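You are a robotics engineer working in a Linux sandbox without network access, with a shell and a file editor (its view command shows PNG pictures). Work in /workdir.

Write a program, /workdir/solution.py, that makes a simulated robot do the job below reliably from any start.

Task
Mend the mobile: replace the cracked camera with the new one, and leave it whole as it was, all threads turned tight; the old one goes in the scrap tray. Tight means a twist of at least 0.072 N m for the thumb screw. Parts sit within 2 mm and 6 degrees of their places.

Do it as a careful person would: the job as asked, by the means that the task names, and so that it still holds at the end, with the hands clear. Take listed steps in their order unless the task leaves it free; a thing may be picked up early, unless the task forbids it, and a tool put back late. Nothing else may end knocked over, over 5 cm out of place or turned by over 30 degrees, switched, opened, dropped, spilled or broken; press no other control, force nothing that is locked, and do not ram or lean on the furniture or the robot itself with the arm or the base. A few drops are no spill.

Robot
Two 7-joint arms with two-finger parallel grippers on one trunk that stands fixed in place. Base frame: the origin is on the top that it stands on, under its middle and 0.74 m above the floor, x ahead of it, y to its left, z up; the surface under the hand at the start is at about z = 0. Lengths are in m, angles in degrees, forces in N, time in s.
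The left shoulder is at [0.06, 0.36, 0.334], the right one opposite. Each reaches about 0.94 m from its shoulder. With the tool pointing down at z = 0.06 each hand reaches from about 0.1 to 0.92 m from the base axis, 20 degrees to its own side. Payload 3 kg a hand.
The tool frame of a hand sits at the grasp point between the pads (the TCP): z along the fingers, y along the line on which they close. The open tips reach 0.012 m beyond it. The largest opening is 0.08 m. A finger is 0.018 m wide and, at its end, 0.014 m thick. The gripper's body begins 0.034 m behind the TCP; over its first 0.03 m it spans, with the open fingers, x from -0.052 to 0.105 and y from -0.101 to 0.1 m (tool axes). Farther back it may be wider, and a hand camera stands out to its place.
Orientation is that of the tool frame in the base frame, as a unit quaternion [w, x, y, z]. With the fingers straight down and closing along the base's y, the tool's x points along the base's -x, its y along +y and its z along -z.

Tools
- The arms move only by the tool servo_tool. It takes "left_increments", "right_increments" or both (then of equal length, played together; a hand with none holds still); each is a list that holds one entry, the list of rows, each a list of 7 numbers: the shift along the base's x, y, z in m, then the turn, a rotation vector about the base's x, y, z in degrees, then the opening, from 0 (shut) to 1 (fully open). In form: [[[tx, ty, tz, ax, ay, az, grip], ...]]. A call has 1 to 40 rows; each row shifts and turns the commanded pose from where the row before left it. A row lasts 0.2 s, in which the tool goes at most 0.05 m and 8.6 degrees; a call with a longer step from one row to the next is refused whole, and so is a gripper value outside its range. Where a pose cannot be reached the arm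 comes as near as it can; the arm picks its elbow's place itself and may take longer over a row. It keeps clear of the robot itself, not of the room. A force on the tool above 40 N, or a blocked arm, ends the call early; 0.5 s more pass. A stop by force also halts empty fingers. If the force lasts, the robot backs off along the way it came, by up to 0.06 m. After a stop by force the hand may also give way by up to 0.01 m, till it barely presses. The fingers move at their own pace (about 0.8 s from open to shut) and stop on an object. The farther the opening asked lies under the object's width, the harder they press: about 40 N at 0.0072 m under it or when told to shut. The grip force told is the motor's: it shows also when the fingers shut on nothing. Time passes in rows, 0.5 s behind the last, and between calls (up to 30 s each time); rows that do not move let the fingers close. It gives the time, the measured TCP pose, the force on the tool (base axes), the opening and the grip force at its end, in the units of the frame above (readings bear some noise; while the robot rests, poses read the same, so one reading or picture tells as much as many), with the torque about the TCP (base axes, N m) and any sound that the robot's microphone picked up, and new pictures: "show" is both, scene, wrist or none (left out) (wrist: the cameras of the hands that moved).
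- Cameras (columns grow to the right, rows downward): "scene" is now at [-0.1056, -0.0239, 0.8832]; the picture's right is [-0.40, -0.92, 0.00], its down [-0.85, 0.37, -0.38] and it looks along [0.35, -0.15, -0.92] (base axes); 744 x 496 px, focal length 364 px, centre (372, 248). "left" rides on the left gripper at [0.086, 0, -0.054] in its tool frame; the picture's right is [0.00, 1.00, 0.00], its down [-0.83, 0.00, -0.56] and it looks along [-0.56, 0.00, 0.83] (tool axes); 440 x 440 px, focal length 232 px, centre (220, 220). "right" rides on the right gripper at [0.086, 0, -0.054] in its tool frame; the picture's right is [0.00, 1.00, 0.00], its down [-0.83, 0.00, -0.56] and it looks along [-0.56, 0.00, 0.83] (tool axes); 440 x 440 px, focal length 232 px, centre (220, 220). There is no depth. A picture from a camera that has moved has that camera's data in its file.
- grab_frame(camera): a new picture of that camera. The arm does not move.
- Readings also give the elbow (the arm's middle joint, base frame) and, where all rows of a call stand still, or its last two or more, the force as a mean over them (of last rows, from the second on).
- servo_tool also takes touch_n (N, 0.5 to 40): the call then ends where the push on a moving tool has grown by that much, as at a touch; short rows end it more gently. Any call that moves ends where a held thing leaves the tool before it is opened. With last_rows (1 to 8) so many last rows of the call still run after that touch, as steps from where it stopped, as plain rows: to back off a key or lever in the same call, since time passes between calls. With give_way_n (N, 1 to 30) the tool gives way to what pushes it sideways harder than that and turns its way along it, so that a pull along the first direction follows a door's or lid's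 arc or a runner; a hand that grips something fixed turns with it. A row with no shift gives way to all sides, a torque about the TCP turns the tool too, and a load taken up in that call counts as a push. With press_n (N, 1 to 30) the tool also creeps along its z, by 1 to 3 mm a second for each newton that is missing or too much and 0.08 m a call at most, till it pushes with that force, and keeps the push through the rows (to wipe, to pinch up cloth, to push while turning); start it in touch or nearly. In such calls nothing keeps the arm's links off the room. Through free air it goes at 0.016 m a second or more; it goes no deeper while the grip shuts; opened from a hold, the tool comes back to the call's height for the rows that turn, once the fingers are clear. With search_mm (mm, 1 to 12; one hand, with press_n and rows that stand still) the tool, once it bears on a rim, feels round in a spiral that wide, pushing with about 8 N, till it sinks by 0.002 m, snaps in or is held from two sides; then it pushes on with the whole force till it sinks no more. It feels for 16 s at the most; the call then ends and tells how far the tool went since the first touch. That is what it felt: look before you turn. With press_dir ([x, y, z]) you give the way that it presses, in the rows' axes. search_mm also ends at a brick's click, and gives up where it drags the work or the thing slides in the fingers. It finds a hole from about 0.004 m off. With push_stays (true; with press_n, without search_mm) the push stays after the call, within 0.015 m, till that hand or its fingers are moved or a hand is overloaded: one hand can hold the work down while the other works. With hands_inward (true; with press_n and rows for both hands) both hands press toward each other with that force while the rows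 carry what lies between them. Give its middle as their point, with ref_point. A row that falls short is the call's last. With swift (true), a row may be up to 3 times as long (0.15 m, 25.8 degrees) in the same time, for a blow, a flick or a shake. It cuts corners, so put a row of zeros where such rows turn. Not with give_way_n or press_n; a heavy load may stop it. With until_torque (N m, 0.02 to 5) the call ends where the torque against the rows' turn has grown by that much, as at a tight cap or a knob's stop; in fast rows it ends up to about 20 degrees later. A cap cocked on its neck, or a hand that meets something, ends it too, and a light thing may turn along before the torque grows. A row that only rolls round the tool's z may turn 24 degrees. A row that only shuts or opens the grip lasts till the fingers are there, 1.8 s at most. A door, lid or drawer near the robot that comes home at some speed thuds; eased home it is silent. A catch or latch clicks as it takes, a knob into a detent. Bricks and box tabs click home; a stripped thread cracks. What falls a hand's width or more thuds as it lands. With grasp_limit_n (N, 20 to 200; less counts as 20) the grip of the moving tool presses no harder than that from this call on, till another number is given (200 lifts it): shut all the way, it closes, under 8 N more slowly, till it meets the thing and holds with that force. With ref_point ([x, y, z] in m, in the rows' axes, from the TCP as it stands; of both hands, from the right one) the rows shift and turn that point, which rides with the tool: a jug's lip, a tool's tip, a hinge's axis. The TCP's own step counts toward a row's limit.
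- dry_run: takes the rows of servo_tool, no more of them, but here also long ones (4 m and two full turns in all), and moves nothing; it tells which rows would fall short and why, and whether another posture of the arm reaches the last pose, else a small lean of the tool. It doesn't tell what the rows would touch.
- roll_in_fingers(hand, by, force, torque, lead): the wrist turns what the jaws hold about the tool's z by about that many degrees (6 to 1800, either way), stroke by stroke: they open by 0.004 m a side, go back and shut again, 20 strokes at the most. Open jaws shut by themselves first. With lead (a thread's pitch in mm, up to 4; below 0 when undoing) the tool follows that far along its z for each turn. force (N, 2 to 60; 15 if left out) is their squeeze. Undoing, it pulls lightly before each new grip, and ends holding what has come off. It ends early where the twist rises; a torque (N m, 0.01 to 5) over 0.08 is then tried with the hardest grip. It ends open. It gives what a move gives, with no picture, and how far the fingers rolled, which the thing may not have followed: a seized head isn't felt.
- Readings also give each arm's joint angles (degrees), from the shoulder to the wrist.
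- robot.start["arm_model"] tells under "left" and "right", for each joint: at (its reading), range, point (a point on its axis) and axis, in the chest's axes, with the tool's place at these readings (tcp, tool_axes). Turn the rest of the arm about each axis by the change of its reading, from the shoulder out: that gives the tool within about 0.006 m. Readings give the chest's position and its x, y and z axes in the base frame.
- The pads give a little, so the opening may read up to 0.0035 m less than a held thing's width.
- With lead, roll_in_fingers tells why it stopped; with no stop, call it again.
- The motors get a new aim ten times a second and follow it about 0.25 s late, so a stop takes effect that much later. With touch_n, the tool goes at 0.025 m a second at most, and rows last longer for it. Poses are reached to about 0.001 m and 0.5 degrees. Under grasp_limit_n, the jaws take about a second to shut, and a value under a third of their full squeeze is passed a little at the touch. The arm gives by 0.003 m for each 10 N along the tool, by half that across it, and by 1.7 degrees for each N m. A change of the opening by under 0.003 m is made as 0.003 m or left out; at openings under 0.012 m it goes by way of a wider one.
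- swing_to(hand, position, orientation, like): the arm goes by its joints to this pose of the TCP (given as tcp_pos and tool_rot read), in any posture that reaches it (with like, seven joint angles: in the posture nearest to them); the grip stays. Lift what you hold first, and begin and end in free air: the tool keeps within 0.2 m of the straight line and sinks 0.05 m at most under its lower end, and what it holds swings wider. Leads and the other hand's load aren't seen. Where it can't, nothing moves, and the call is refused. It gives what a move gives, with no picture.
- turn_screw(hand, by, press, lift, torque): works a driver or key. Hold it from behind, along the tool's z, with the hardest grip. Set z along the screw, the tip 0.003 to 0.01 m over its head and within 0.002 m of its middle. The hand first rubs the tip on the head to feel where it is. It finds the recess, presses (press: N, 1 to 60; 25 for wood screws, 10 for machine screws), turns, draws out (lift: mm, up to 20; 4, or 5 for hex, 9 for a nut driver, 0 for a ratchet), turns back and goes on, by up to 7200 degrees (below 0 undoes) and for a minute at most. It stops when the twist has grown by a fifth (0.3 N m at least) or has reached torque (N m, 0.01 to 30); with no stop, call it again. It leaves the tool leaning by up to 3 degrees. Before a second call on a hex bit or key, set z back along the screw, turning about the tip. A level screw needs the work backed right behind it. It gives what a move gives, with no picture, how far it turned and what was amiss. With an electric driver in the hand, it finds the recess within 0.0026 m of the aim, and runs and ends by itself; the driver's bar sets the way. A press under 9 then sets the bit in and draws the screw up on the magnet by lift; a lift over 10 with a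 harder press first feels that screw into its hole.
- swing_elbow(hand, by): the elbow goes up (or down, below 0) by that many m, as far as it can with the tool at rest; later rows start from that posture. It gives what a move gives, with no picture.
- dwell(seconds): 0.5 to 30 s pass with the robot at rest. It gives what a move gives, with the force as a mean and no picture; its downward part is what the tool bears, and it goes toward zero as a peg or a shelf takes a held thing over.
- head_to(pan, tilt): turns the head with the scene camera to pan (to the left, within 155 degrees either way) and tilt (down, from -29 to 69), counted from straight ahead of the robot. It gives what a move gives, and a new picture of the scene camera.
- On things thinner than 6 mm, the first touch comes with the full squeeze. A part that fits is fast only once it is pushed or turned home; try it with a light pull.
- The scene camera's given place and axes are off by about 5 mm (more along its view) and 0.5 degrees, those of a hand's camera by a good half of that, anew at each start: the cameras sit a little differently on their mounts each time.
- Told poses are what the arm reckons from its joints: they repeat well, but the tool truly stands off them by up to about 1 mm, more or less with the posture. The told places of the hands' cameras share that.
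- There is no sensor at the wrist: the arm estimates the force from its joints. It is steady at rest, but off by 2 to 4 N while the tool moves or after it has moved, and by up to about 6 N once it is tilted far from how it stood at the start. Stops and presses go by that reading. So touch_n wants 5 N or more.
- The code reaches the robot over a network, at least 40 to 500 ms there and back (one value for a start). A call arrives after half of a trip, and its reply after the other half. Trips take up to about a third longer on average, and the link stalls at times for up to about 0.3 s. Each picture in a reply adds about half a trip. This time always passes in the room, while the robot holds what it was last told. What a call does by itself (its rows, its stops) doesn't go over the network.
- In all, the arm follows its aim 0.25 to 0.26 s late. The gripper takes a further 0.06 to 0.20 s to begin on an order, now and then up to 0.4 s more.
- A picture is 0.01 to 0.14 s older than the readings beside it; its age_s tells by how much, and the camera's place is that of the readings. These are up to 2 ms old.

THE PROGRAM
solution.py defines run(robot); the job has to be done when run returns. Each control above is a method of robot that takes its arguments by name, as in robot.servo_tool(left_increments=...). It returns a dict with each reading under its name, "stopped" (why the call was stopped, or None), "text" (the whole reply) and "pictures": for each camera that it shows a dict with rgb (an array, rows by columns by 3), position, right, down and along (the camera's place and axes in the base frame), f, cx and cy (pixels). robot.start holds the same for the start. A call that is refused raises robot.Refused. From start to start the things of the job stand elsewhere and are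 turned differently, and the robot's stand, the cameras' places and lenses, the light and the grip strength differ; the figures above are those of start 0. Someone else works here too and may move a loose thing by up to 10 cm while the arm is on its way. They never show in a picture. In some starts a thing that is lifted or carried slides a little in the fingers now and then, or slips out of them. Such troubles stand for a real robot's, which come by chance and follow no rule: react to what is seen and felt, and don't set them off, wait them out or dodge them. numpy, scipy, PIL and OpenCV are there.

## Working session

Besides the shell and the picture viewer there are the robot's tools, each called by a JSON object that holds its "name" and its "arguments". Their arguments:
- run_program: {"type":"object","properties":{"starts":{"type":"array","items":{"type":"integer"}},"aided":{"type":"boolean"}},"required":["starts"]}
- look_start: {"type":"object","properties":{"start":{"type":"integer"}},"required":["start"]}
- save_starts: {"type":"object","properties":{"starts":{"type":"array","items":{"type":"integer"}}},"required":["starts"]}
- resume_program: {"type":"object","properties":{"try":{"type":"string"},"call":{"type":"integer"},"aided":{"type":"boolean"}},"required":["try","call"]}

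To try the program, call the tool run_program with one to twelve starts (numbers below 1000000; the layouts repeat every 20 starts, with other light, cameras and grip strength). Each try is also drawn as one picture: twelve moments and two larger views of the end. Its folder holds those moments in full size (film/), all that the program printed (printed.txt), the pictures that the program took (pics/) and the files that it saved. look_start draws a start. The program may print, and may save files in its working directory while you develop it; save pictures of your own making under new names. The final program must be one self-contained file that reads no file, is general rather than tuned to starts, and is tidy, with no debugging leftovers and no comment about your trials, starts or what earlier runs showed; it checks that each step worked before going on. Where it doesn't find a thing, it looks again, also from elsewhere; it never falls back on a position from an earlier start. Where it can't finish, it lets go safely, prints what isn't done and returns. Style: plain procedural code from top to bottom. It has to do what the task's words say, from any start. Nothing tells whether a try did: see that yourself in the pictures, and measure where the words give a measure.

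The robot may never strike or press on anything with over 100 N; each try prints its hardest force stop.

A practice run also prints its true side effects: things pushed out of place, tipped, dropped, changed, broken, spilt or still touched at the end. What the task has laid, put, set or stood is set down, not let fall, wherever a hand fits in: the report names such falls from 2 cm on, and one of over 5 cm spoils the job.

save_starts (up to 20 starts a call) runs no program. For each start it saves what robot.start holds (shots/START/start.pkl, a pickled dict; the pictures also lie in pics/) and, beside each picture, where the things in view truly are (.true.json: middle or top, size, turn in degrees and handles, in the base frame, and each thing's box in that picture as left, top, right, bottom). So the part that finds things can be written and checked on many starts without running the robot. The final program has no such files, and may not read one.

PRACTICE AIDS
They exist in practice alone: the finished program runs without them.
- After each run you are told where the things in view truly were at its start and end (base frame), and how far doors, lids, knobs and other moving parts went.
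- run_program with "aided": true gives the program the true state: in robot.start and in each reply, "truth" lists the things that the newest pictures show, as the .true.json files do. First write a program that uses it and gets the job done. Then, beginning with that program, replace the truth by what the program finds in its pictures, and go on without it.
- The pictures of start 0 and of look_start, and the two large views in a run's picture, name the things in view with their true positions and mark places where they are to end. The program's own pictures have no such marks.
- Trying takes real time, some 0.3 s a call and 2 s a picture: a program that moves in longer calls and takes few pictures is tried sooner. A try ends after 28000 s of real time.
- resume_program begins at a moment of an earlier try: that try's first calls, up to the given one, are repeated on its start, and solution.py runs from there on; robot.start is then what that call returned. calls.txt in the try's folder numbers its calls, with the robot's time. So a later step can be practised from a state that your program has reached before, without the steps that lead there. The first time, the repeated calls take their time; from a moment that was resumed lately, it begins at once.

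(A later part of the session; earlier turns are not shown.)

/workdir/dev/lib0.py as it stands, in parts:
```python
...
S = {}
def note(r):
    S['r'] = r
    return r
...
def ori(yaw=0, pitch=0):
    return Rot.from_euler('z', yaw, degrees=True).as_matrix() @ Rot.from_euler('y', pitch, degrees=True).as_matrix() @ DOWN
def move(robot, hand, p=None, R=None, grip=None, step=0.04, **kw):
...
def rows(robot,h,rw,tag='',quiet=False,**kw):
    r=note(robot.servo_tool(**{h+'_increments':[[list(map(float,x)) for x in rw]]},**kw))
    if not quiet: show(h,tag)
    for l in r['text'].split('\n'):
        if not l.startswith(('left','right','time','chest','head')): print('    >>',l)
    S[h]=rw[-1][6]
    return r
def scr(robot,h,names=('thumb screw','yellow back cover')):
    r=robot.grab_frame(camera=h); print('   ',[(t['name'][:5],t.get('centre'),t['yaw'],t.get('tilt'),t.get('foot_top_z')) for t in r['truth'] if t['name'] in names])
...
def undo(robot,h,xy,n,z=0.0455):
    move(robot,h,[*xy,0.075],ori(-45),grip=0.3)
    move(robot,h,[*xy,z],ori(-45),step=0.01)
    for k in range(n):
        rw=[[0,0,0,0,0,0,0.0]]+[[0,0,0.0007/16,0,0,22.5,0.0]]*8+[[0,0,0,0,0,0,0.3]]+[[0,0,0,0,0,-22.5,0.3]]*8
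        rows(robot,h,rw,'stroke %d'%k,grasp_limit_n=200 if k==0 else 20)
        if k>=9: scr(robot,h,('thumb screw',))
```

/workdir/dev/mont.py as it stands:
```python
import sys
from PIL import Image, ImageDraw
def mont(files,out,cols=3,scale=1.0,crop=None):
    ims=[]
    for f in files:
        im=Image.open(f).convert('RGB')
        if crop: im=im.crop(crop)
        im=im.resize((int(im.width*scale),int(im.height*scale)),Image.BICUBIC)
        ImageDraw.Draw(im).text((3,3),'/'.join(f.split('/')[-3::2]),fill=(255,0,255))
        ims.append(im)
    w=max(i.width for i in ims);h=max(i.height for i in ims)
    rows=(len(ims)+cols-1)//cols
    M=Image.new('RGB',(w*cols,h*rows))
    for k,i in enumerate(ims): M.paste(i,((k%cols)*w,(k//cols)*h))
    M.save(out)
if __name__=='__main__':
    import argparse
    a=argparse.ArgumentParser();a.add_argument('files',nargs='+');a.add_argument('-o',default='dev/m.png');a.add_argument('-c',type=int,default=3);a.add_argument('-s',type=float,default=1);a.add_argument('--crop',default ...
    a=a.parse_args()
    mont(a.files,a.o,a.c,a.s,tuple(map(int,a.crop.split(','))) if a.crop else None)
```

View /workdir/dev/m.png

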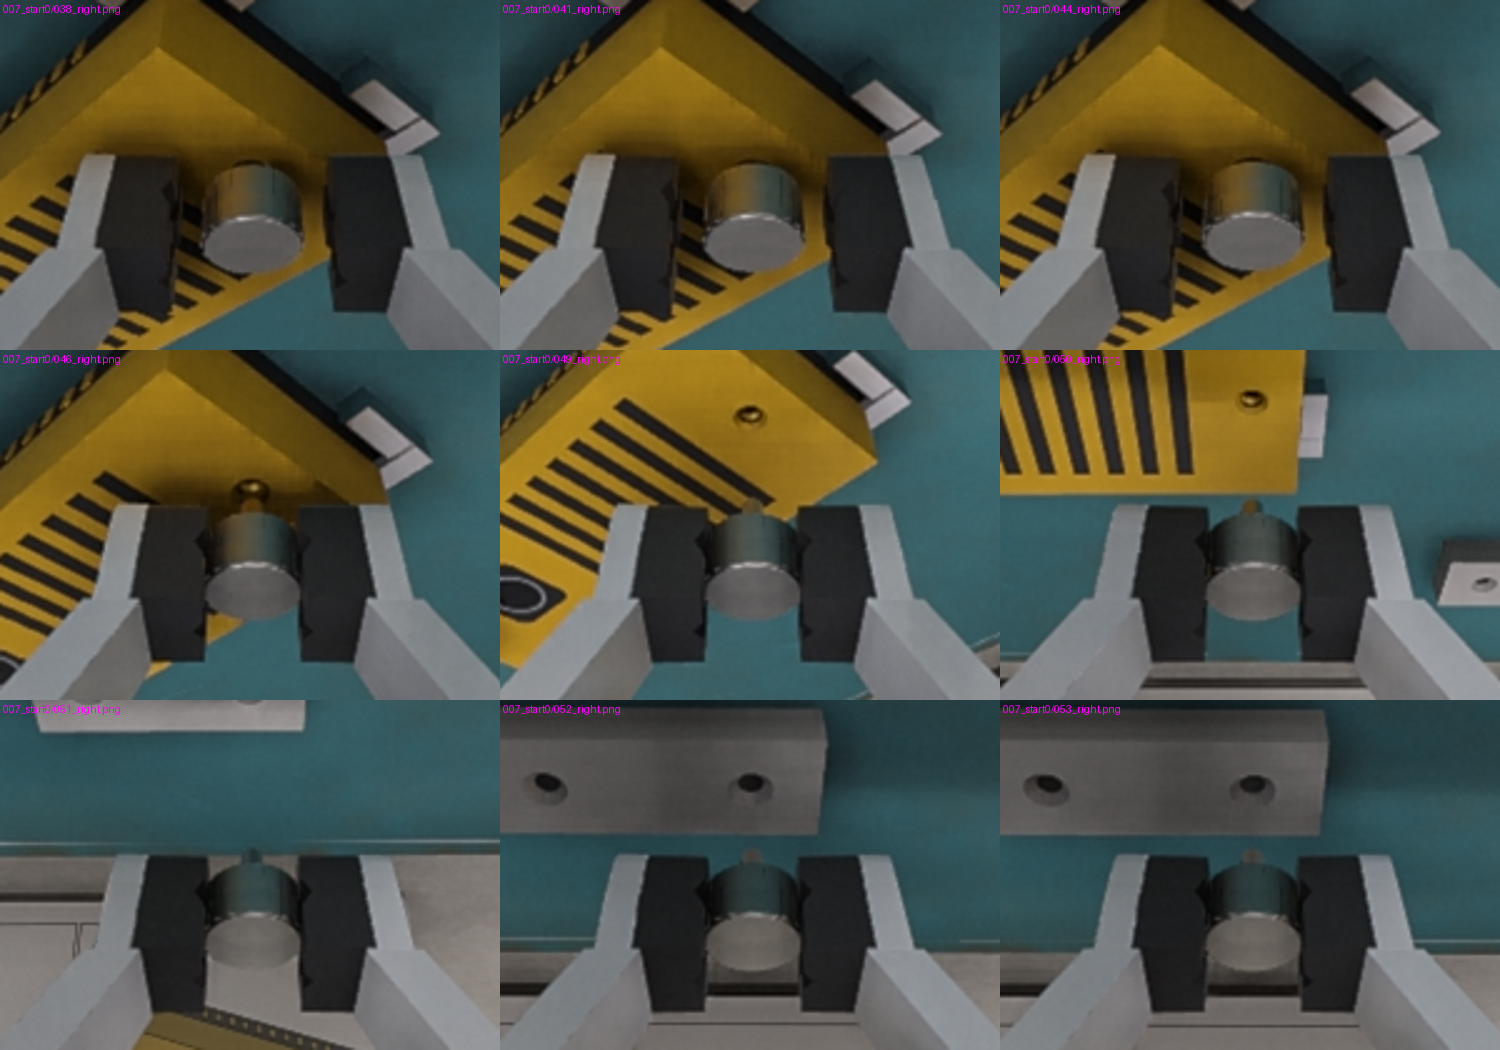

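```bash
cd /workdir; cat dev/lib0.py > solution.py; cat >> solution.py <<'EOF'
def park(robot,h,xy):
    move(robot,h,[*xy,0.037],ori(0),show='wrist')
    rows(robot,h,[[0,0,-0.001,0,0,0,0]]*15,'down',touch_n=5,show='wrist')
    scr(robot,h,('thumb screw',))
    rows(robot,h,[[0,0,0,0,0,0,0.3]],'open')
    rows(robot,h,[[0,0,0.01,0,0,0,0.3]]*2,'up')
    scr(robot,h,('thumb screw',))
    rows(robot,h,[[0,0,0.01,0,0,0,0.3]]*3,'up')
def run(robot):
    note(robot.start)
    h='right'; S[h]=0.0
    park(robot,h,(0.390,0.1505))
    undo(robot,h,(0.295,-0.0755),14)
    rows(robot,h,[[0,0,0,0,0,0,0.0]]+[[0,0,0.002,0,0,0,0]]*3+[[0,0,0.004,0,0,0,0]]*5,'lift')
    scr(robot,h)
    move(robot,h,[0.39,0.11,0.07],ori(0))
    park(robot,h,(0.390,0.1105))
    move(robot,h,[0.295,-0.02,0.08],ori(90),grip=1.0,show='wrist')
    move(robot,h,[0.295,-0.02,0.031],ori(90),step=0.01,show='wrist')
    rows(robot,h,[[0,0,0,0,0,0,0.0]],'shut',grasp_limit_n=25,show='wrist')
    for k in range(6):
        rows(robot,h,[[0,0,0.002,0,0,0,0.0]],'lift')
        scr(robot,h,('yellow back cover','rugged mobile'))
EOF
```

```text
(no output)
```

{"name": "resume_program", "arguments": {"try": "007_start0", "call": 35, "aided": true}}

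```text
start 0: the program ran to its end; ended at 223 s after 53 calls; force stops 0; side effects: rp cover is still touched; picture: runs/008_start0/film.png
truly, at the start (base frame, m): new camera middle [0.192, 0.036, 0.013], turned -38.0 degrees; yellow back cover middle [0.295, -0.02, 0.023], turned -90.0 degrees; thumb screw middle [0.295, 0.036, 0.032], turned -90.0 degrees; thumb screw middle [0.295, -0.075, 0.032], turned -90.0 degrees; scrap top [0.253, -0.256, 0.01], turned 31.0 degrees; rugged mobile leaflet middle [0.58, -0.008, 0.133], turned -90.0 degrees; scrap tray middle [0.253, -0.256, 0.017], turned 31.0 degrees; teal work mat middle [0.31, -0.02, 0.008], turned -90.0 degrees; rugged mobile middle [0.295, -0.02, 0.018], turned -90.0 degrees
truly, at the end (base frame, m): new camera middle [0.192, 0.036, 0.013], turned -38.0 degrees; yellow back cover middle [0.295, -0.021, 0.036], turned -90.0 degrees; thumb screw middle [0.391, 0.149, 0.016], turned 82.0 degrees; thumb screw middle [0.39, 0.112, 0.016], turned -88.0 degrees; cracked camera middle [0.296, -0.054, 0.022], turned -90.0 degrees; scrap top [0.253, -0.256, 0.01], turned 31.0 degrees; rugged mobile middle [0.295, -0.021, 0.018], turned -90.0 degrees; teal work mat middle [0.31, -0.02, 0.008], turned -90.0 degrees; scrap tray middle [0.253, -0.256, 0.017], turned 31.0 degrees; rugged mobile leaflet middle [0.58, -0.008, 0.133], turned -90.0 degrees
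98, 0.0793] [0.0, 0.001, 1.0, 0.001] F [1.2, 0.2, -1.5] M [0.14, -0.08, 0.07] w 0.0245 0.2 J [44.0, 28.2, 10.5, 121.8, -9.6, 30.7, 61.6] None
 t 210.6 [0.2954, -0.0196, 0.0805] [-0.004, 0.709, -0.705, 0.0] F [-0.1, 0.6, 0.0] M [0.13, -0.03, -0.04] w 0.0798 0.1 J [21.0, 11.8, 30.2, 152.9, -20.0, 17.5, -20.5] None
 t 212.5 [0.2948, -0.0203, 0.0307] [-0.003, -0.707, 0.707, -0.002] F [0.7, 0.3, 0.4] M [-0.12, 0.05, 0.17] w 0.0798 0.0 J [30.1, 21.4, 18.4, 149.4, -33.1, 12.5, -10.1] None
shut t 214.6 [0.2949, -0.0203, 0.0309] [-0.003, -0.707, 0.707, -0.002] F [0.8, 0.4, 0.4] M [-0.12, 0.06, 0.15] w 0.0577 22.7 J [30.1, 21.4, 18.4, 149.5, -33.2, 12.5, -10.1] None
lift t 215.7 [0.295, -0.0202, 0.0331] [-0.003, -0.707, 0.707, -0.002] F [0.9, 0.1, -1.3] M [-0.11, 0.02, 0.19] w 0.0577 22.3 J [29.8, 21.0, 18.8, 149.6, -32.8, 12.7, -10.4] None
    [('yello', [0.295, -0.021, 0.025], -90.0, 0, [0.017, 0.034]), ('rugge', [0.295, -0.021, 0.018], -90.0, 0, [0.006, 0.029])]
lift t 217.0 [0.2937, -0.0199, 0.0346] [-0.003, -0.707, 0.707, -0.002] F [1.2, -0.5, -1.6] M [-0.01, -0.04, 0.06] w 0.0577 22.6 J [29.5, 20.7, 19.3, 149.8, -32.4, 12.9, -10.6] None
    [('yello', [0.294, -0.021, 0.027], -90.0, 0, [0.019, 0.036]), ('rugge', [0.295, -0.021, 0.018], -90.0, 0, [0.006, 0.029])]
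lift t 218.3 [0.2947, -0.0203, 0.0369] [-0.003, -0.707, 0.707, -0.002] F [0.8, -0.6, -1.9] M [0.26, 0.03, -0.03] w 0.0577 22.6 J [28.9, 20.3, 19.8, 149.9, -31.8, 13.2, -11.1] None
    [('yello', [0.295, -0.021, 0.03], -90.0, 0, [0.021, 0.038]), ('rugge', [0.295, -0.021, 0.018], -90.0, 0, [0.006, 0.029])]
lift t 219.7 [0.2948, -0.0205, 0.0387] [-0.003, -0.706, 0.708, -0.002] F [0.9, 0.0, -2.5] M [0.16, 0.04, 0.06] w 0.0577 22.2 J [28.6, 19.9, 20.3, 150.1, -31.4, 13.4, -11.5] None
    [('yello', [0.295, -0.021, 0.031], -90.0, 0, [0.023, 0.04]), ('rugge', [0.295, -0.021, 0.018], -90.0, 0, [0.006, 0.029])]
lift t 221.0 [0.2946, -0.0203, 0.041] [-0.003, -0.707, 0.707, -0.002] F [0.4, -0.4, -2.4] M [0.19, -0.04, 0.08] w 0.0577 22.2 J [28.2, 19.6, 20.7, 150.2, -31.0, 13.7, -11.8] None
    [('yello', [0.295, -0.021, 0.033], -90.0, 0, [0.025, 0.042]), ('rugge', [0.295, -0.021, 0.018], -90.0, 0, [0.006, 0.029])]
lift t 222.4 [0.2945, -0.0199, 0.0433] [-0.003, -0.707, 0.707, -0.002] F [0.3, 0.0, -2.6] M [0.21, 0.05, -0.11] w 0.0577 22.0 J [27.8, 19.1, 21.3, 150.4, -30.5, 13.9, -12.2] None
    [('yello', [0.295, -0.021, 0.036], -90.0, 0, [0.027, 0.044]), ('rugge', [0.295, -0.021, 0.018], -90.0, 0, [0.006, 0.029])]
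```

```bash
cd /workdir; cat runs/008_start0/printed.txt | cut -c1-200 | sed 's/J \[[^]]*\]//' | grep -v stroke | head -n 30;  tail -n 2 runs/008_start0/calls.txt; ls runs/008_start0/pics/*right.png | wc -l; python3 dev/mont.py $(ls runs/008_start0/pics/*right.png | tail -n 13 | sed -n '1,5p;13p') -c 3 -s 1.1
```

```text
 t 107.3 [0.3902, 0.1499, 0.037] [-0.001, 0.001, 1.0, 0.001] F [0.9, -1.1, 0.4] M [0.18, 0.13, -0.09] w 0.0143 19.4  None
down t 110.5 [0.3905, 0.1498, 0.0275] [-0.001, 0.001, 1.0, 0.0] F [0.0, -1.4, 3.1] M [0.13, 0.14, -0.17] w 0.0143 19.9  stopped in row 12 (right hand): the 
    >> stopped in row 12 (right hand): the force on the tool changed by as much as was asked; the commanded pose now lies on the row's line, as far along as the tool got
    [('thumb', [0.391, 0.149, 0.019], 82.0, 0, [0.01, 0.027]), ('thumb', [0.295, -0.076, 0.032], -90.0, 0, [0.024, 0.041])]
open t 112.4 [0.3905, 0.1498, 0.0275] [-0.001, 0.001, 1.0, 0.0] F [0.2, -1.0, 2.1] M [0.12, 0.15, -0.17] w 0.0245 0.0  None
up t 113.5 [0.3902, 0.1501, 0.0468] [-0.001, 0.001, 1.0, 0.0] F [1.0, 0.2, -2.0] M [0.1, 0.18, -0.1] w 0.0245 0.0  None
    [('thumb', [0.391, 0.149, 0.016], 82.0, 0, [0.007, 0.024]), ('thumb', [0.295, -0.076, 0.032], -90.0, 0, [0.024, 0.041])]
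up t 115.3 [0.39, 0.15, 0.0774] [-0.001, 0.001, 1.0, 0.0] F [0.8, 0.4, -2.6] M [0.0, 0.14, -0.02] w 0.0245 0.1  None
 t 117.4 [0.2946, -0.0752, 0.076] [0.003, 0.385, 0.923, 0.002] F [1.5, 0.7, -1.7] M [-0.06, 0.16, 0.16] w 0.0245 0.1  None
 t 119.0 [0.2955, -0.0759, 0.0447] [-0.002, 0.379, 0.925, -0.001] F [1.0, -0.1, 0.3] M [0.17, 0.15, 0.02] w 0.0245 0.0  None
    [('thumb', [0.391, 0.149, 0.016], 82.0, 0, [0.007, 0.024]), ('thumb', [0.296, -0.076, 0.036], -125.0, 0, [0.027, 0.044])]
    [('thumb', [0.391, 0.149, 0.016], 82.0, 0, [0.007, 0.024]), ('thumb', [0.296, -0.076, 0.036], 52.0, 0, [0.028, 0.045])]
    [('thumb', [0.391, 0.149, 0.016], 82.0, 0, [0.007, 0.024]), ('thumb', [0.296, -0.076, 0.037], -129.0, 0, [0.028, 0.045])]
    [('thumb', [0.391, 0.149, 0.016], 82.0, 0, [0.007, 0.024]), ('thumb', [0.296, -0.076, 0.037], 50.0, 0, [0.028, 0.045])]
    [('thumb', [0.391, 0.149, 0.016], 82.0, 0, [0.007, 0.024]), ('thumb', [0.296, -0.076, 0.037], -129.0, 0, [0.028, 0.045])]
lift t 196.5 [0.295, -0.0757, 0.0711] [-0.003, 0.379, 0.925, -0.002] F [0.1, -1.1, -2.7] M [0.27, 0.0, -0.07] w 0.0143 17.6  None
    [('yello', [0.296, -0.021, 0.024], -90.0, 0, [0.015, 0.032]), ('thumb', [0.391, 0.149, 0.016], 82.0, 0, [0.007, 0.024]), ('thumb', [0.295, -0.076, 0.063], -132.0, 0, [0.054, 0.071])]
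 t 198.8 [0.3903, 0.1104, 0.0693] [0.0, 0.0, 1.0, 0.001] F [0.6, -1.4, -0.2] M [0.21, 0.09, 0.24] w 0.0143 17.8  None
 t 199.8 [0.3894, 0.111, 0.0376] [0.001, 0.001, 1.0, 0.002] F [-0.4, -1.3, 0.5] M [0.4, 0.04, 0.06] w 0.0143 17.1  None
down t 202.8 [0.3904, 0.1106, 0.0295] [0.0, 0.001, 1.0, 0.001] F [-1.2, 0.3, 2.0] M [-0.05, -0.01, 0.02] w 0.0143 17.8  stopped in row 11 (right hand): the
    >> stopped in row 11 (right hand): the force on the tool changed by as much as was asked; the commanded pose now lies on the row's line, as far along as the tool got
    [('thumb', [0.391, 0.149, 0.016], 82.0, 0, [0.007, 0.024]), ('thumb', [0.391, 0.11, 0.021], -88.0, 0, [0.013, 0.03])]
open t 204.5 [0.3897, 0.11, 0.0293] [0.0, 0.001, 1.0, 0.001] F [-0.9, 0.5, 1.4] M [-0.09, 0.02, 0.03] w 0.0245 0.0  None
up t 205.7 [0.3901, 0.1098, 0.0492] [0.001, 0.001, 1.0, 0.001] F [0.7, -0.1, -1.8] M [0.11, 0.11, 0.08] w 0.0245 0.1  None
    [('thumb', [0.391, 0.149, 0.016], 82.0, 0, [0.007, 0.024]), ('thumb', [0.39, 0.112, 0.016], -88.0, 0, [0.007, 0.024])]
up t 207.4 [0.3897, 0.1098, 0.0793] [0.0, 0.001, 1.0, 0.001] F [1.2, 0.2, -1.5] M [0.14, -0.08, 0.07] w 0.0245 0.2  None
 t 210.6 [0.2954, -0.0196, 0.0805] [-0.004, 0.709, -0.705, 0.0] F [-0.1, 0.6, 0.0] M [0.13, -0.03, -0.04] w 0.0798 0.1  None
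 t 212.5 [0.2948, -0.0203, 0.0307] [-0.003, -0.707, 0.707, -0.002] F [0.7, 0.3, 0.4] M [-0.12, 0.05, 0.17] w 0.0798 0.0  None
shut t 214.6 [0.2949, -0.0203, 0.0309] [-0.003, -0.707, 0.707, -0.002] F [0.8, 0.4, 0.4] M [-0.12, 0.06, 0.15] w 0.0577 22.7  None
lift t 215.7 [0.295, -0.0202, 0.0331] [-0.003, -0.707, 0.707, -0.002] F [0.9, 0.1, -1.3] M [-0.11, 0.02, 0.19] w 0.0577 22.3  None
87 222.4 s servo_tool
88 222.6 s grab_frame
24
```

View /workdir/dev/m.png

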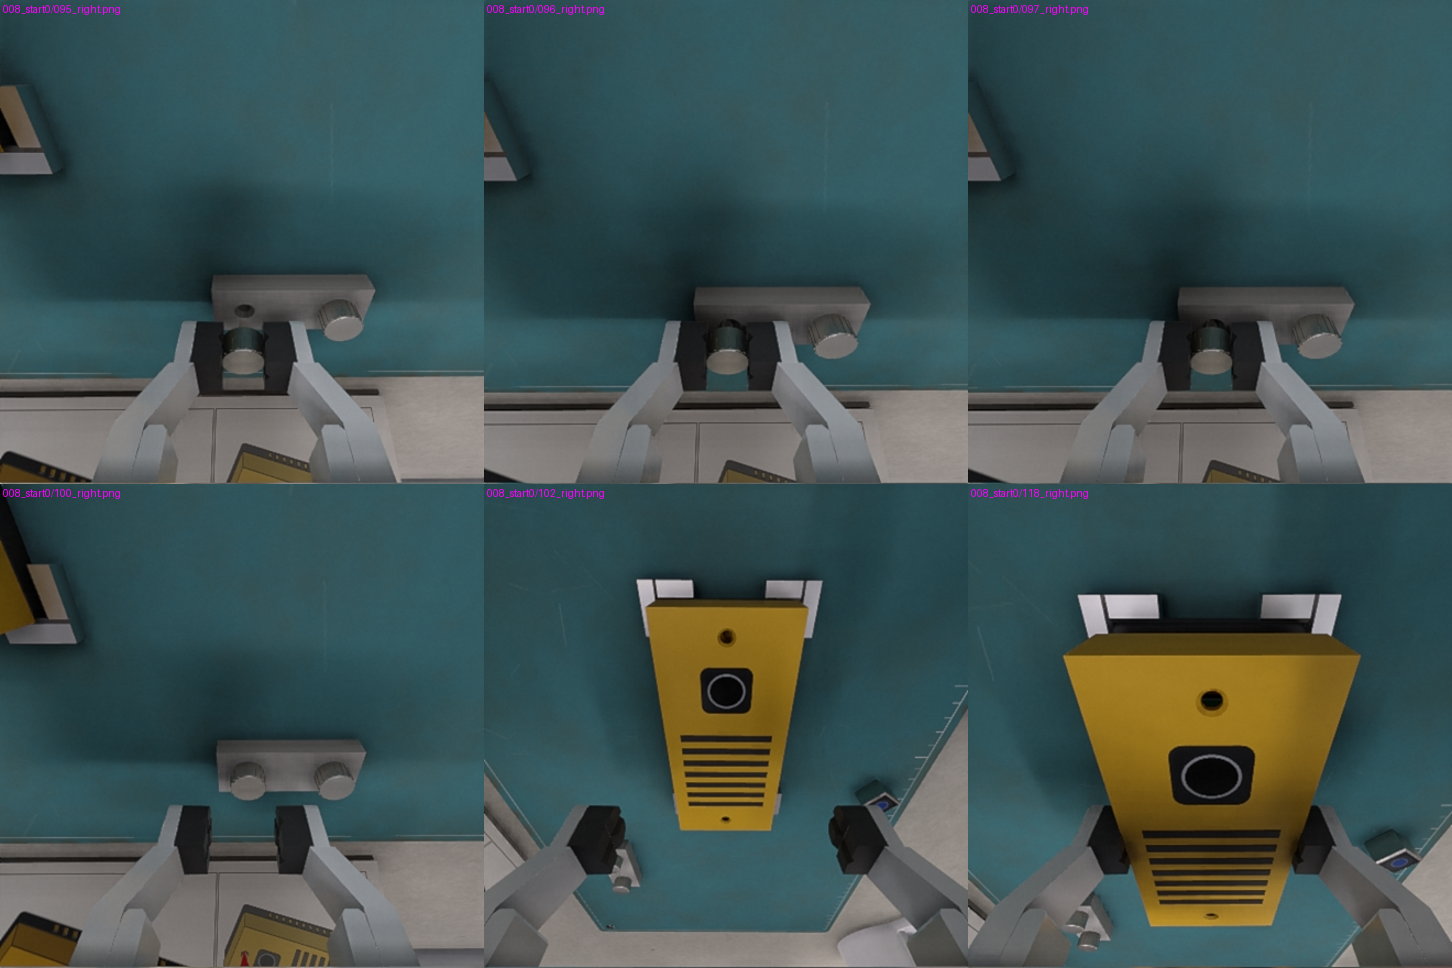

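```bash
cd /workdir; cat dev/lib0.py > solution.py; cat >> solution.py <<'EOF'
def run(robot):
    note(robot.start)
    h='right'; S[h]=0.0
    move(robot,h,[0.295,-0.02,0.07],ori(90))
    move(robot,h,[0.285,0.18,0.07],ori(90),show='wrist')
    move(robot,h,[0.285,0.18,0.03],ori(90))
    rows(robot,h,[[0,0,-0.001,0,0,0,0]]*15,'down',touch_n=7,show='wrist')
    scr(robot,h)
    rows(robot,h,[[0,0,0,0,0,0,1]]+[[0,0,0.02,0,0,0,1]]*3,'up')
    scr(robot,h)
    move(robot,h,[0.33,-0.02,0.09],ori(0)); robot.dwell(seconds=0.5); scr(robot,h,('cracked camera','rugged mobile'))
    move(robot,h,[0.36,-0.04,0.05],ori(0,30)); robot.dwell(seconds=0.5); scr(robot,h,('cracked camera','rugged mobile'))
    move(robot,h,[0.30,-0.053,0.06],ori(0)); robot.dwell(seconds=0.5); scr(robot,h,('cracked camera','rugged mobile'))
    move(robot,h,[0.295,-0.0535,0.06],ori(90),grip=0.4); robot.dwell(seconds=0.5); scr(robot,h,('cracked camera','rugged mobile'))
EOF
```

```text
(no output)
```

{"name": "resume_program", "arguments": {"try": "008_start0", "call": 87, "aided": true}}

```text
start 0: the program ran to its end; ended at 249 s after 19 calls; force stops 0; side effects: none; picture: runs/009_start0/film.png
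truly, at the start (base frame, m): new camera middle [0.192, 0.036, 0.013], turned -38.0 degrees; yellow back cover middle [0.295, -0.02, 0.023], turned -90.0 degrees; thumb screw middle [0.295, 0.036, 0.032], turned -90.0 degrees; thumb screw middle [0.295, -0.075, 0.032], turned -90.0 degrees; scrap top [0.253, -0.256, 0.01], turned 31.0 degrees; rugged mobile leaflet middle [0.58, -0.008, 0.133], turned -90.0 degrees; scrap tray middle [0.253, -0.256, 0.017], turned 31.0 degrees; teal work mat middle [0.31, -0.02, 0.008], turned -90.0 degrees; rugged mobile middle [0.295, -0.02, 0.018], turned -90.0 degrees
truly, at the end (base frame, m): thick phone battery middle [0.296, -0.003, 0.021], turned -90.0 degrees; new camera middle [0.192, 0.036, 0.013], turned -38.0 degrees; yellow back cover middle [0.286, 0.179, 0.015], turned -90.0 degrees; thumb screw middle [0.391, 0.149, 0.016], turned 82.0 degrees; thumb screw middle [0.39, 0.112, 0.016], turned -88.0 degrees; cracked camera middle [0.296, -0.054, 0.022], turned -90.0 degrees; scrap top [0.253, -0.256, 0.01], turned 31.0 degrees; rugged mobile middle [0.295, -0.021, 0.018], turned -90.0 degrees; teal work mat middle [0.31, -0.02, 0.008], turned -90.0 degrees; scrap tray middle [0.253, -0.256, 0.017], turned 31.0 degrees; rugged mobile leaflet middle [0.58, -0.008, 0.133], turned -90.0 degrees
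 [0.2848, 0.1813, 0.069] [0.001, -0.706, 0.708, -0.001] F [0.7, -1.5, -1.0] M [0.34, -0.05, -0.01] w 0.0577 22.2 J [40.9, 34.0, 25.8, 117.8, -26.2, 33.7, -4.8] None
 t 226.5 [0.2857, 0.1799, 0.0315] [-0.001, 0.707, -0.707, -0.004] F [-0.4, -1.3, -0.7] M [0.27, 0.14, 0.07] w 0.0577 22.5 J [42.5, 38.7, 23.3, 116.7, -28.8, 29.9, -3.5] None
down t 229.9 [0.286, 0.1797, 0.0219] [-0.001, -0.707, 0.708, 0.001] F [-0.2, -2.2, 0.5] M [0.39, -0.01, 0.04] w 0.0577 21.8 J [43.3, 39.9, 22.4, 116.0, -29.4, 29.6, -2.9] stopped in row 13 (right hand): the force on the tool changed by as much as was asked; the commanded pose now lies on the row's line, as far along as the tool got
    >> stopped in row 13 (right hand): the force on the tool changed by as much as was asked; the commanded pose now lies on the row's line, as far along as the tool got
    [('yello', [0.286, 0.179, 0.015], -90.0, 0, [0.006, 0.023]), ('thumb', [0.39, 0.112, 0.016], -88.0, 0, [0.007, 0.024])]
up t 232.1 [0.2856, 0.1794, 0.082] [-0.001, -0.707, 0.708, 0.001] F [1.2, 0.0, -1.0] M [0.31, 0.25, -0.05] w 0.0794 0.0 J [39.9, 32.2, 26.9, 118.5, -25.0, 34.7, -5.9] None
    [('yello', [0.286, 0.179, 0.015], -90.0, 0, [0.006, 0.023]), ('thumb', [0.391, 0.149, 0.016], 82.0, 0, [0.007, 0.024]), ('thumb', [0.39, 0.112, 0.016], -88.0, 0, [0.007, 0.024])]
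 t 235.7 [0.3304, -0.0195, 0.0903] [0.0, -0.003, 1.0, 0.002] F [0.6, 0.7, -0.9] M [0.13, -0.01, 0.03] w 0.0794 0.1 J [38.2, 10.7, 12.1, 149.7, -6.3, 19.9, 55.8] None
    [('crack', [0.296, -0.054, 0.022], -90.0, 0, [0.015, 0.028]), ('rugge', [0.295, -0.021, 0.018], -90.0, 0, [0.006, 0.029])]
 t 238.9 [0.3595, -0.0395, 0.0507] [-0.261, 0.001, 0.965, 0.0] F [1.6, 1.4, -2.2] M [-0.16, 0.23, 0.05] w 0.0794 0.0 J [21.9, 25.9, 18.4, 131.5, 14.8, 48.4, 28.1] None
    [('crack', [0.296, -0.054, 0.022], -90.0, 0, [0.015, 0.028]), ('rugge', [0.295, -0.021, 0.018], -90.0, 0, [0.006, 0.029])]
 t 242.1 [0.2999, -0.0533, 0.0595] [0.007, 0.0, 1.0, -0.001] F [2.3, -1.1, -1.0] M [0.17, 0.26, -0.1] w 0.0794 0.1 J [44.7, 11.8, 5.5, 157.0, -9.4, 10.9, 59.2] None
    [('crack', [0.296, -0.054, 0.022], -90.0, 0, [0.015, 0.028]), ('rugge', [0.295, -0.021, 0.018], -90.0, 0, [0.006, 0.029])]
 t 246.9 [0.2954, -0.0537, 0.0588] [0.001, 0.71, -0.705, 0.003] F [1.9, -1.2, -0.6] M [0.43, 0.18, 0.04] w 0.0315 0.0 J [23.8, 13.1, 23.0, 156.4, -24.9, 12.8, -19.8] None
    [('crack', [0.296, -0.054, 0.022], -90.0, 0, [0.015, 0.028]), ('rugge', [0.295, -0.021, 0.018], -90.0, 0, [0.006, 0.029])]
```

```bash
cd /workdir; tail -n 1 runs/009_start0/calls.txt; python3 dev/mont.py $(ls runs/009_start0/pics/*right.png | tail -n 4) -c 2 -s 2 --crop 20,60,420,400; python3 -c "
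from PIL import Image
Image.open('dev/m.png').point(lambda v:min(255,int(255*(v/220)**0.7))).save('dev/m.png')"
```

```text
106 248.4 s grab_frame
```

View /workdir/dev/m.png

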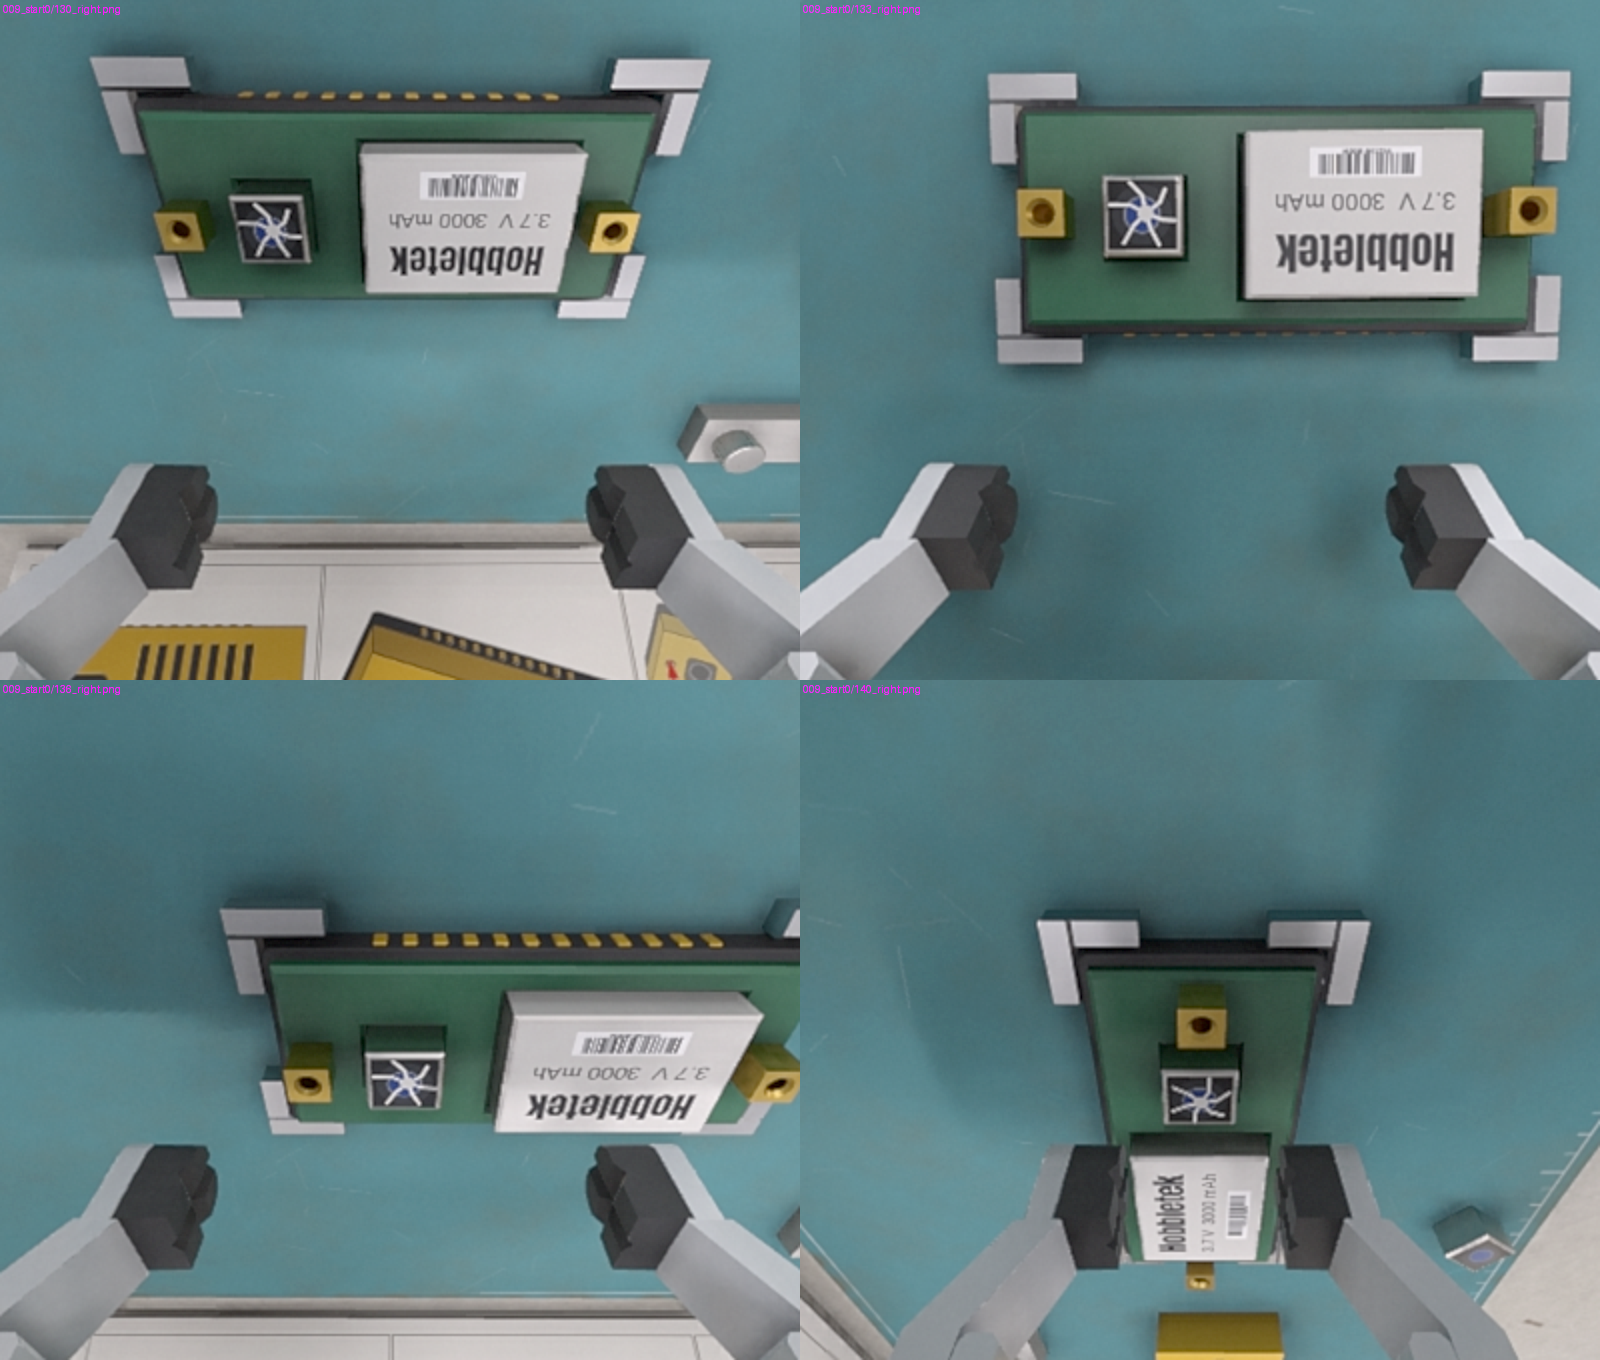

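```bash
cd /workdir; cat dev/lib0.py > solution.py; cat >> solution.py <<'EOF'
def run(robot):
    note(robot.start)
    h='right'; S[h]=0.4
    N=('cracked camera','rugged mobile','new camera')
    move(robot,h,[0.2952,-0.0537,0.0315],ori(90),step=0.01,show='wrist')
    rows(robot,h,[[0,0,0,0,0,0,0.0]],'shut',grasp_limit_n=25,show='wrist')
    for k in range(5):
        rows(robot,h,[[0,0,0.0015,0,0,0,0.0]],'lift')
        scr(robot,h,N)
EOF
```

```text
(no output)
```

{"name": "resume_program", "arguments": {"try": "009_start0", "call": 106, "aided": true}}

```text
start 0: the program ran to its end; ended at 259 s after 12 calls; force stops 0; side effects: rp worn is still touched; picture: runs/010_start0/film.png
truly, at the start (base frame, m): new camera middle [0.192, 0.036, 0.013], turned -38.0 degrees; yellow back cover middle [0.295, -0.02, 0.023], turned -90.0 degrees; thumb screw middle [0.295, 0.036, 0.032], turned -90.0 degrees; thumb screw middle [0.295, -0.075, 0.032], turned -90.0 degrees; scrap top [0.253, -0.256, 0.01], turned 31.0 degrees; rugged mobile leaflet middle [0.58, -0.008, 0.133], turned -90.0 degrees; scrap tray middle [0.253, -0.256, 0.017], turned 31.0 degrees; teal work mat middle [0.31, -0.02, 0.008], turned -90.0 degrees; rugged mobile middle [0.295, -0.02, 0.018], turned -90.0 degrees
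truly, at the end (base frame, m): thick phone battery middle [0.296, -0.002, 0.021], turned -90.0 degrees; new camera middle [0.192, 0.036, 0.013], turned -38.0 degrees; yellow back cover middle [0.286, 0.179, 0.015], turned -90.0 degrees; thumb screw middle [0.391, 0.149, 0.016], turned 82.0 degrees; thumb screw middle [0.39, 0.112, 0.016], turned -88.0 degrees; cracked camera middle [0.295, -0.054, 0.029], turned -90.0 degrees; scrap top [0.253, -0.256, 0.01], turned 31.0 degrees; rugged mobile middle [0.295, -0.021, 0.018], turned -90.0 degrees; teal work mat middle [0.31, -0.02, 0.008], turned -90.0 degrees; scrap tray middle [0.253, -0.256, 0.017], turned 31.0 degrees; rugged mobile leaflet middle [0.58, -0.008, 0.133], turned -90.0 degrees
 t 249.9 [0.2953, -0.0536, 0.0318] [0.001, 0.708, -0.706, 0.002] F [1.3, -0.9, 0.6] M [0.12, 0.15, 0.0] w 0.0315 0.0 J [30.4, 18.7, 14.7, 154.4, -33.1, 9.0, -13.0] None
shut t 251.6 [0.2952, -0.0535, 0.0317] [0.0, -0.705, 0.71, -0.002] F [1.1, -0.9, 0.9] M [0.04, 0.17, 0.13] w 0.0171 23.2 J [30.5, 18.7, 14.7, 154.4, -33.0, 9.0, -12.6] None
lift t 252.7 [0.2951, -0.0537, 0.033] [-0.001, -0.705, 0.709, -0.002] F [0.9, -0.5, -0.1] M [0.08, 0.23, 0.14] w 0.0171 23.3 J [30.1, 18.4, 15.1, 154.5, -32.6, 9.2, -12.9] None
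    [('new c', [0.192, 0.036, 0.013], -38.0, 0, [0.006, 0.019]), ('crack', [0.295, -0.054, 0.023], -90.0, 0, [0.017, 0.03]), ('rugge', [0.295, -0.021, 0.018], -90.0, 0, [0.006, 0.029])]
lift t 254.2 [0.2948, -0.0535, 0.0349] [-0.001, -0.705, 0.709, -0.002] F [1.3, -0.6, -1.3] M [0.09, 0.25, 0.17] w 0.0171 23.2 J [29.7, 18.0, 15.7, 154.7, -32.1, 9.5, -13.3] None
    [('new c', [0.192, 0.036, 0.013], -38.0, 0, [0.006, 0.019]), ('crack', [0.295, -0.054, 0.025], -90.0, 0, [0.018, 0.032]), ('rugge', [0.295, -0.021, 0.018], -90.0, 0, [0.006, 0.029])]
lift t 255.5 [0.2951, -0.0535, 0.0358] [-0.001, -0.704, 0.71, -0.002] F [1.4, -0.9, -1.7] M [0.09, 0.22, 0.28] w 0.0171 23.0 J [29.4, 17.8, 15.9, 154.7, -31.9, 9.6, -13.4] None
    [('new c', [0.192, 0.036, 0.013], -38.0, 0, [0.006, 0.019]), ('crack', [0.295, -0.054, 0.026], -90.0, 0, [0.019, 0.033]), ('rugge', [0.295, -0.021, 0.018], -90.0, 0, [0.006, 0.029])]
lift t 256.9 [0.295, -0.0536, 0.0379] [-0.001, -0.704, 0.71, -0.002] F [1.1, -0.4, -1.5] M [0.01, 0.19, 0.12] w 0.0171 23.3 J [28.9, 17.4, 16.5, 154.9, -31.4, 9.9, -13.8] None
    [('new c', [0.192, 0.036, 0.013], -38.0, 0, [0.006, 0.019]), ('crack', [0.295, -0.054, 0.028], -90.0, 0, [0.021, 0.035]), ('rugge', [0.295, -0.021, 0.018], -90.0, 0, [0.006, 0.029])]
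lift t 258.2 [0.2949, -0.0535, 0.0394] [-0.001, -0.705, 0.709, -0.002] F [1.2, -0.4, -1.9] M [0.04, 0.25, 0.07] w 0.0171 23.5 J [28.6, 17.1, 17.0, 155.0, -31.0, 10.0, -14.2] None
    [('new c', [0.192, 0.036, 0.013], -38.0, 0, [0.006, 0.019]), ('crack', [0.295, -0.054, 0.029], -90.0, 0, [0.023, 0.036]), ('rugge', [0.295, -0.021, 0.018], -90.0, 0, [0.006, 0.029])]
```

```bash
cd /workdir; cat dev/lib0.py > solution.py; cat >> solution.py <<'EOF'
def down(robot,h,n,t=7):
    rows(robot,h,[[0,0,-0.001,0,0,0,0]]*n,'down',touch_n=t)
def run(robot):
    note(robot.start)
    h='right'; S[h]=0.0
    N=('cracked camera','rugged mobile','new camera','thick phone battery')
    move(robot,h,[0.295,-0.0537,0.07],ori(90))
    move(robot,h,[0.253,-0.256,0.07],ori(31),show='wrist')
    move(robot,h,[0.253,-0.256,0.032],ori(31))
    down(robot,h,12); scr(robot,h,N)
    rows(robot,h,[[0,0,0,0,0,0,0.4]]+[[0,0,0.02,0,0,0,0.4]]*3,'up'); scr(robot,h,N)
    move(robot,h,[0.35,-0.053,0.05],ori(0,30)); robot.dwell(seconds=0.5); scr(robot,h,N)
    move(robot,h,[0.295,-0.0535,0.06],ori(90)); robot.dwell(seconds=0.5); scr(robot,h,N)
    move(robot,h,[0.192,0.036,0.06],ori(52),show='wrist')
    move(robot,h,[0.192,0.036,0.0225],ori(52),step=0.01,show='wrist')
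    rows(robot,h,[[0,0,0,0,0,0,0.0]],'shut',grasp_limit_n=25,show='wrist')
    move(robot,h,[0.192,0.036,0.06],ori(52))
    move(robot,h,[0.2952,-0.0536,0.06],ori(90),show='wrist')
    move(robot,h,[0.2952,-0.0536,0.038],ori(90),show='wrist')
    down(robot,h,12); scr(robot,h,N)
    rows(robot,h,[[0,0,0,0,0,0,0.0]]*5,'press',press_n=12); scr(robot,h,N)
    rows(robot,h,[[0,0,0,0,0,0,0.4]]+[[0,0,0.01,0,0,0,0.4]]*3,'up'); scr(robot,h,N)
    move(robot,h,[0.286,0.179,0.08],ori(90),grip=1.0)
    move(robot,h,[0.2856,0.1797,0.0225],ori(90),step=0.01)
    rows(robot,h,[[0,0,0,0,0,0,0.0]],'shut',grasp_limit_n=25)
    move(robot,h,[0.2856,0.1797,0.07],ori(90))
    move(robot,h,[0.295,-0.0203,0.07],ori(90),show='wrist')
    move(robot,h,[0.295,-0.0203,0.047],ori(90),show='wrist')
    down(robot,h,22); scr(robot,h)
    rows(robot,h,[[0,0,0,0,0,0,1]]+[[0,0,0.01,0,0,0,1]]*4,'up'); scr(robot,h)
    move(robot,h,[0.3905,0.149,0.07],ori(0),grip=0.3)
    move(robot,h,[0.3905,0.1497,0.028],ori(0),step=0.01,show='wrist')
    rows(robot,h,[[0,0,0,0,0,0,0.0]],'shut',grasp_limit_n=20)
    move(robot,h,[0.3905,0.1497,0.07],ori(0),step=0.01)
    move(robot,h,[0.295,0.0353,0.07],ori(90),show='wrist')
    move(robot,h,[0.295,0.0353,0.056],ori(90),show='wrist')
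    down(robot,h,12); scr(robot,h)
    for k in range(15):
        rw=[[0,0,0,0,0,0,0.0]]+[[0,0,-0.0007/16,0,0,-22.5,0.0]]*8+[[0,0,0,0,0,0,0.3]]+[[0,0,0,0,0,22.5,0.3]]*8
        rows(robot,h,rw,'stroke %d'%k,grasp_limit_n=20)
        scr(robot,h,('thumb screw',))
EOF
```

```text
(no output)
```

{"name": "resume_program", "arguments": {"try": "010_start0", "call": 118, "aided": true}}

```text
start 0: the program ran to its end; ended at 353 s after 73 calls; force stops 0; side effects: none; picture: runs/011_start0/film.png
truly, at the start (base frame, m): new camera middle [0.192, 0.036, 0.013], turned -38.0 degrees; yellow back cover middle [0.295, -0.02, 0.023], turned -90.0 degrees; thumb screw middle [0.295, 0.036, 0.032], turned -90.0 degrees; thumb screw middle [0.295, -0.075, 0.032], turned -90.0 degrees; scrap top [0.253, -0.256, 0.01], turned 31.0 degrees; rugged mobile leaflet middle [0.58, -0.008, 0.133], turned -90.0 degrees; scrap tray middle [0.253, -0.256, 0.017], turned 31.0 degrees; teal work mat middle [0.31, -0.02, 0.008], turned -90.0 degrees; rugged mobile middle [0.295, -0.02, 0.018], turned -90.0 degrees
truly, at the end (base frame, m): thick phone battery middle [0.295, -0.002, 0.021], turned -90.0 degrees; new camera middle [0.294, -0.054, 0.022], turned 0.0 degrees; yellow back cover middle [0.286, 0.179, 0.015], turned -90.0 degrees; thumb screw middle [0.391, 0.149, 0.016], turned 82.0 degrees; thumb screw middle [0.39, 0.112, 0.016], turned -88.0 degrees; cracked camera middle [0.254, -0.257, 0.017], turned -149.0 degrees; scrap top [0.253, -0.256, 0.01], turned 31.0 degrees; rugged mobile middle [0.295, -0.021, 0.018], turned -90.0 degrees; teal work mat middle [0.31, -0.02, 0.008], turned -90.0 degrees; scrap tray middle [0.253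, -0.256, 0.017], turned 31.0 degrees; rugged mobile leaflet middle [0.58, -0.008, 0.133], turned -90.0 degrees
, 82.0, 0, [0.007, 0.024]), ('thumb', [0.39, 0.112, 0.016], -88.0, 0, [0.007, 0.024])]
stroke 7 t 341.8 [0.2963, 0.0086, 0.045] [0.003, 0.918, -0.397, -0.005] F [0.6, -1.2, -1.1] M [0.0, 0.01, -0.08] w 0.0 0.0 J [46.7, 37.8, 14.3, 111.9, 164.7, -32.5, 117.8] None
    [('thumb', [0.391, 0.149, 0.016], 82.0, 0, [0.007, 0.024]), ('thumb', [0.39, 0.112, 0.016], -88.0, 0, [0.007, 0.024])]
stroke 8 t 343.4 [0.2963, 0.0086, 0.045] [0.003, 0.918, -0.397, -0.005] F [0.7, -1.2, -1.2] M [0.0, 0.03, -0.08] w 0.0 0.0 J [46.7, 37.8, 14.3, 111.9, 164.7, -32.5, 117.8] None
    [('thumb', [0.391, 0.149, 0.016], 82.0, 0, [0.007, 0.024]), ('thumb', [0.39, 0.112, 0.016], -88.0, 0, [0.007, 0.024])]
stroke 9 t 345.0 [0.2963, 0.0086, 0.045] [0.003, 0.918, -0.397, -0.005] F [0.6, -1.2, -1.3] M [-0.02, 0.02, -0.08] w 0.0 0.0 J [46.7, 37.8, 14.3, 111.9, 164.7, -32.5, 117.8] None
    [('thumb', [0.391, 0.149, 0.016], 82.0, 0, [0.007, 0.024]), ('thumb', [0.39, 0.112, 0.016], -88.0, 0, [0.007, 0.024])]
stroke 10 t 346.6 [0.2962, 0.0086, 0.045] [0.003, 0.918, -0.397, -0.005] F [0.6, -1.1, -1.2] M [-0.02, 0.03, -0.07] w 0.0 0.1 J [46.7, 37.8, 14.3, 111.9, 164.7, -32.5, 117.8] None
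    [('thumb', [0.391, 0.149, 0.016], 82.0, 0, [0.007, 0.024]), ('thumb', [0.39, 0.112, 0.016], -88.0, 0, [0.007, 0.024])]
stroke 11 t 348.1 [0.2963, 0.0086, 0.045] [0.003, 0.918, -0.397, -0.005] F [0.7, -1.2, -1.2] M [-0.01, 0.04, -0.08] w 0.0 0.0 J [46.7, 37.8, 14.3, 111.9, 164.7, -32.5, 117.8] None
    [('thumb', [0.391, 0.149, 0.016], 82.0, 0, [0.007, 0.024]), ('thumb', [0.39, 0.112, 0.016], -88.0, 0, [0.007, 0.024])]
stroke 12 t 349.7 [0.2963, 0.0086, 0.045] [0.003, 0.918, -0.397, -0.005] F [0.6, -1.2, -1.2] M [-0.01, 0.03, -0.07] w 0.0 0.1 J [46.7, 37.8, 14.3, 111.9, 164.7, -32.5, 117.8] None
    [('thumb', [0.391, 0.149, 0.016], 82.0, 0, [0.007, 0.024]), ('thumb', [0.39, 0.112, 0.016], -88.0, 0, [0.007, 0.024])]
stroke 13 t 351.2 [0.2963, 0.0086, 0.045] [0.003, 0.918, -0.397, -0.005] F [0.7, -1.2, -1.3] M [0.0, 0.04, -0.08] w 0.0 0.0 J [46.7, 37.8, 14.3, 111.9, 164.7, -32.5, 117.8] None
    [('thumb', [0.391, 0.149, 0.016], 82.0, 0, [0.007, 0.024]), ('thumb', [0.39, 0.112, 0.016], -88.0, 0, [0.007, 0.024])]
stroke 14 t 352.7 [0.2963, 0.0086, 0.045] [0.003, 0.918, -0.397, -0.005] F [0.6, -1.3, -1.2] M [0.0, 0.03, -0.08] w 0.0 0.1 J [46.7, 37.8, 14.3, 111.9, 164.7, -32.5, 117.8] None
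    [('thumb', [0.391, 0.149, 0.016], 82.0, 0, [0.007, 0.024]), ('thumb', [0.39, 0.112, 0.016], -88.0, 0, [0.007, 0.024])]
```

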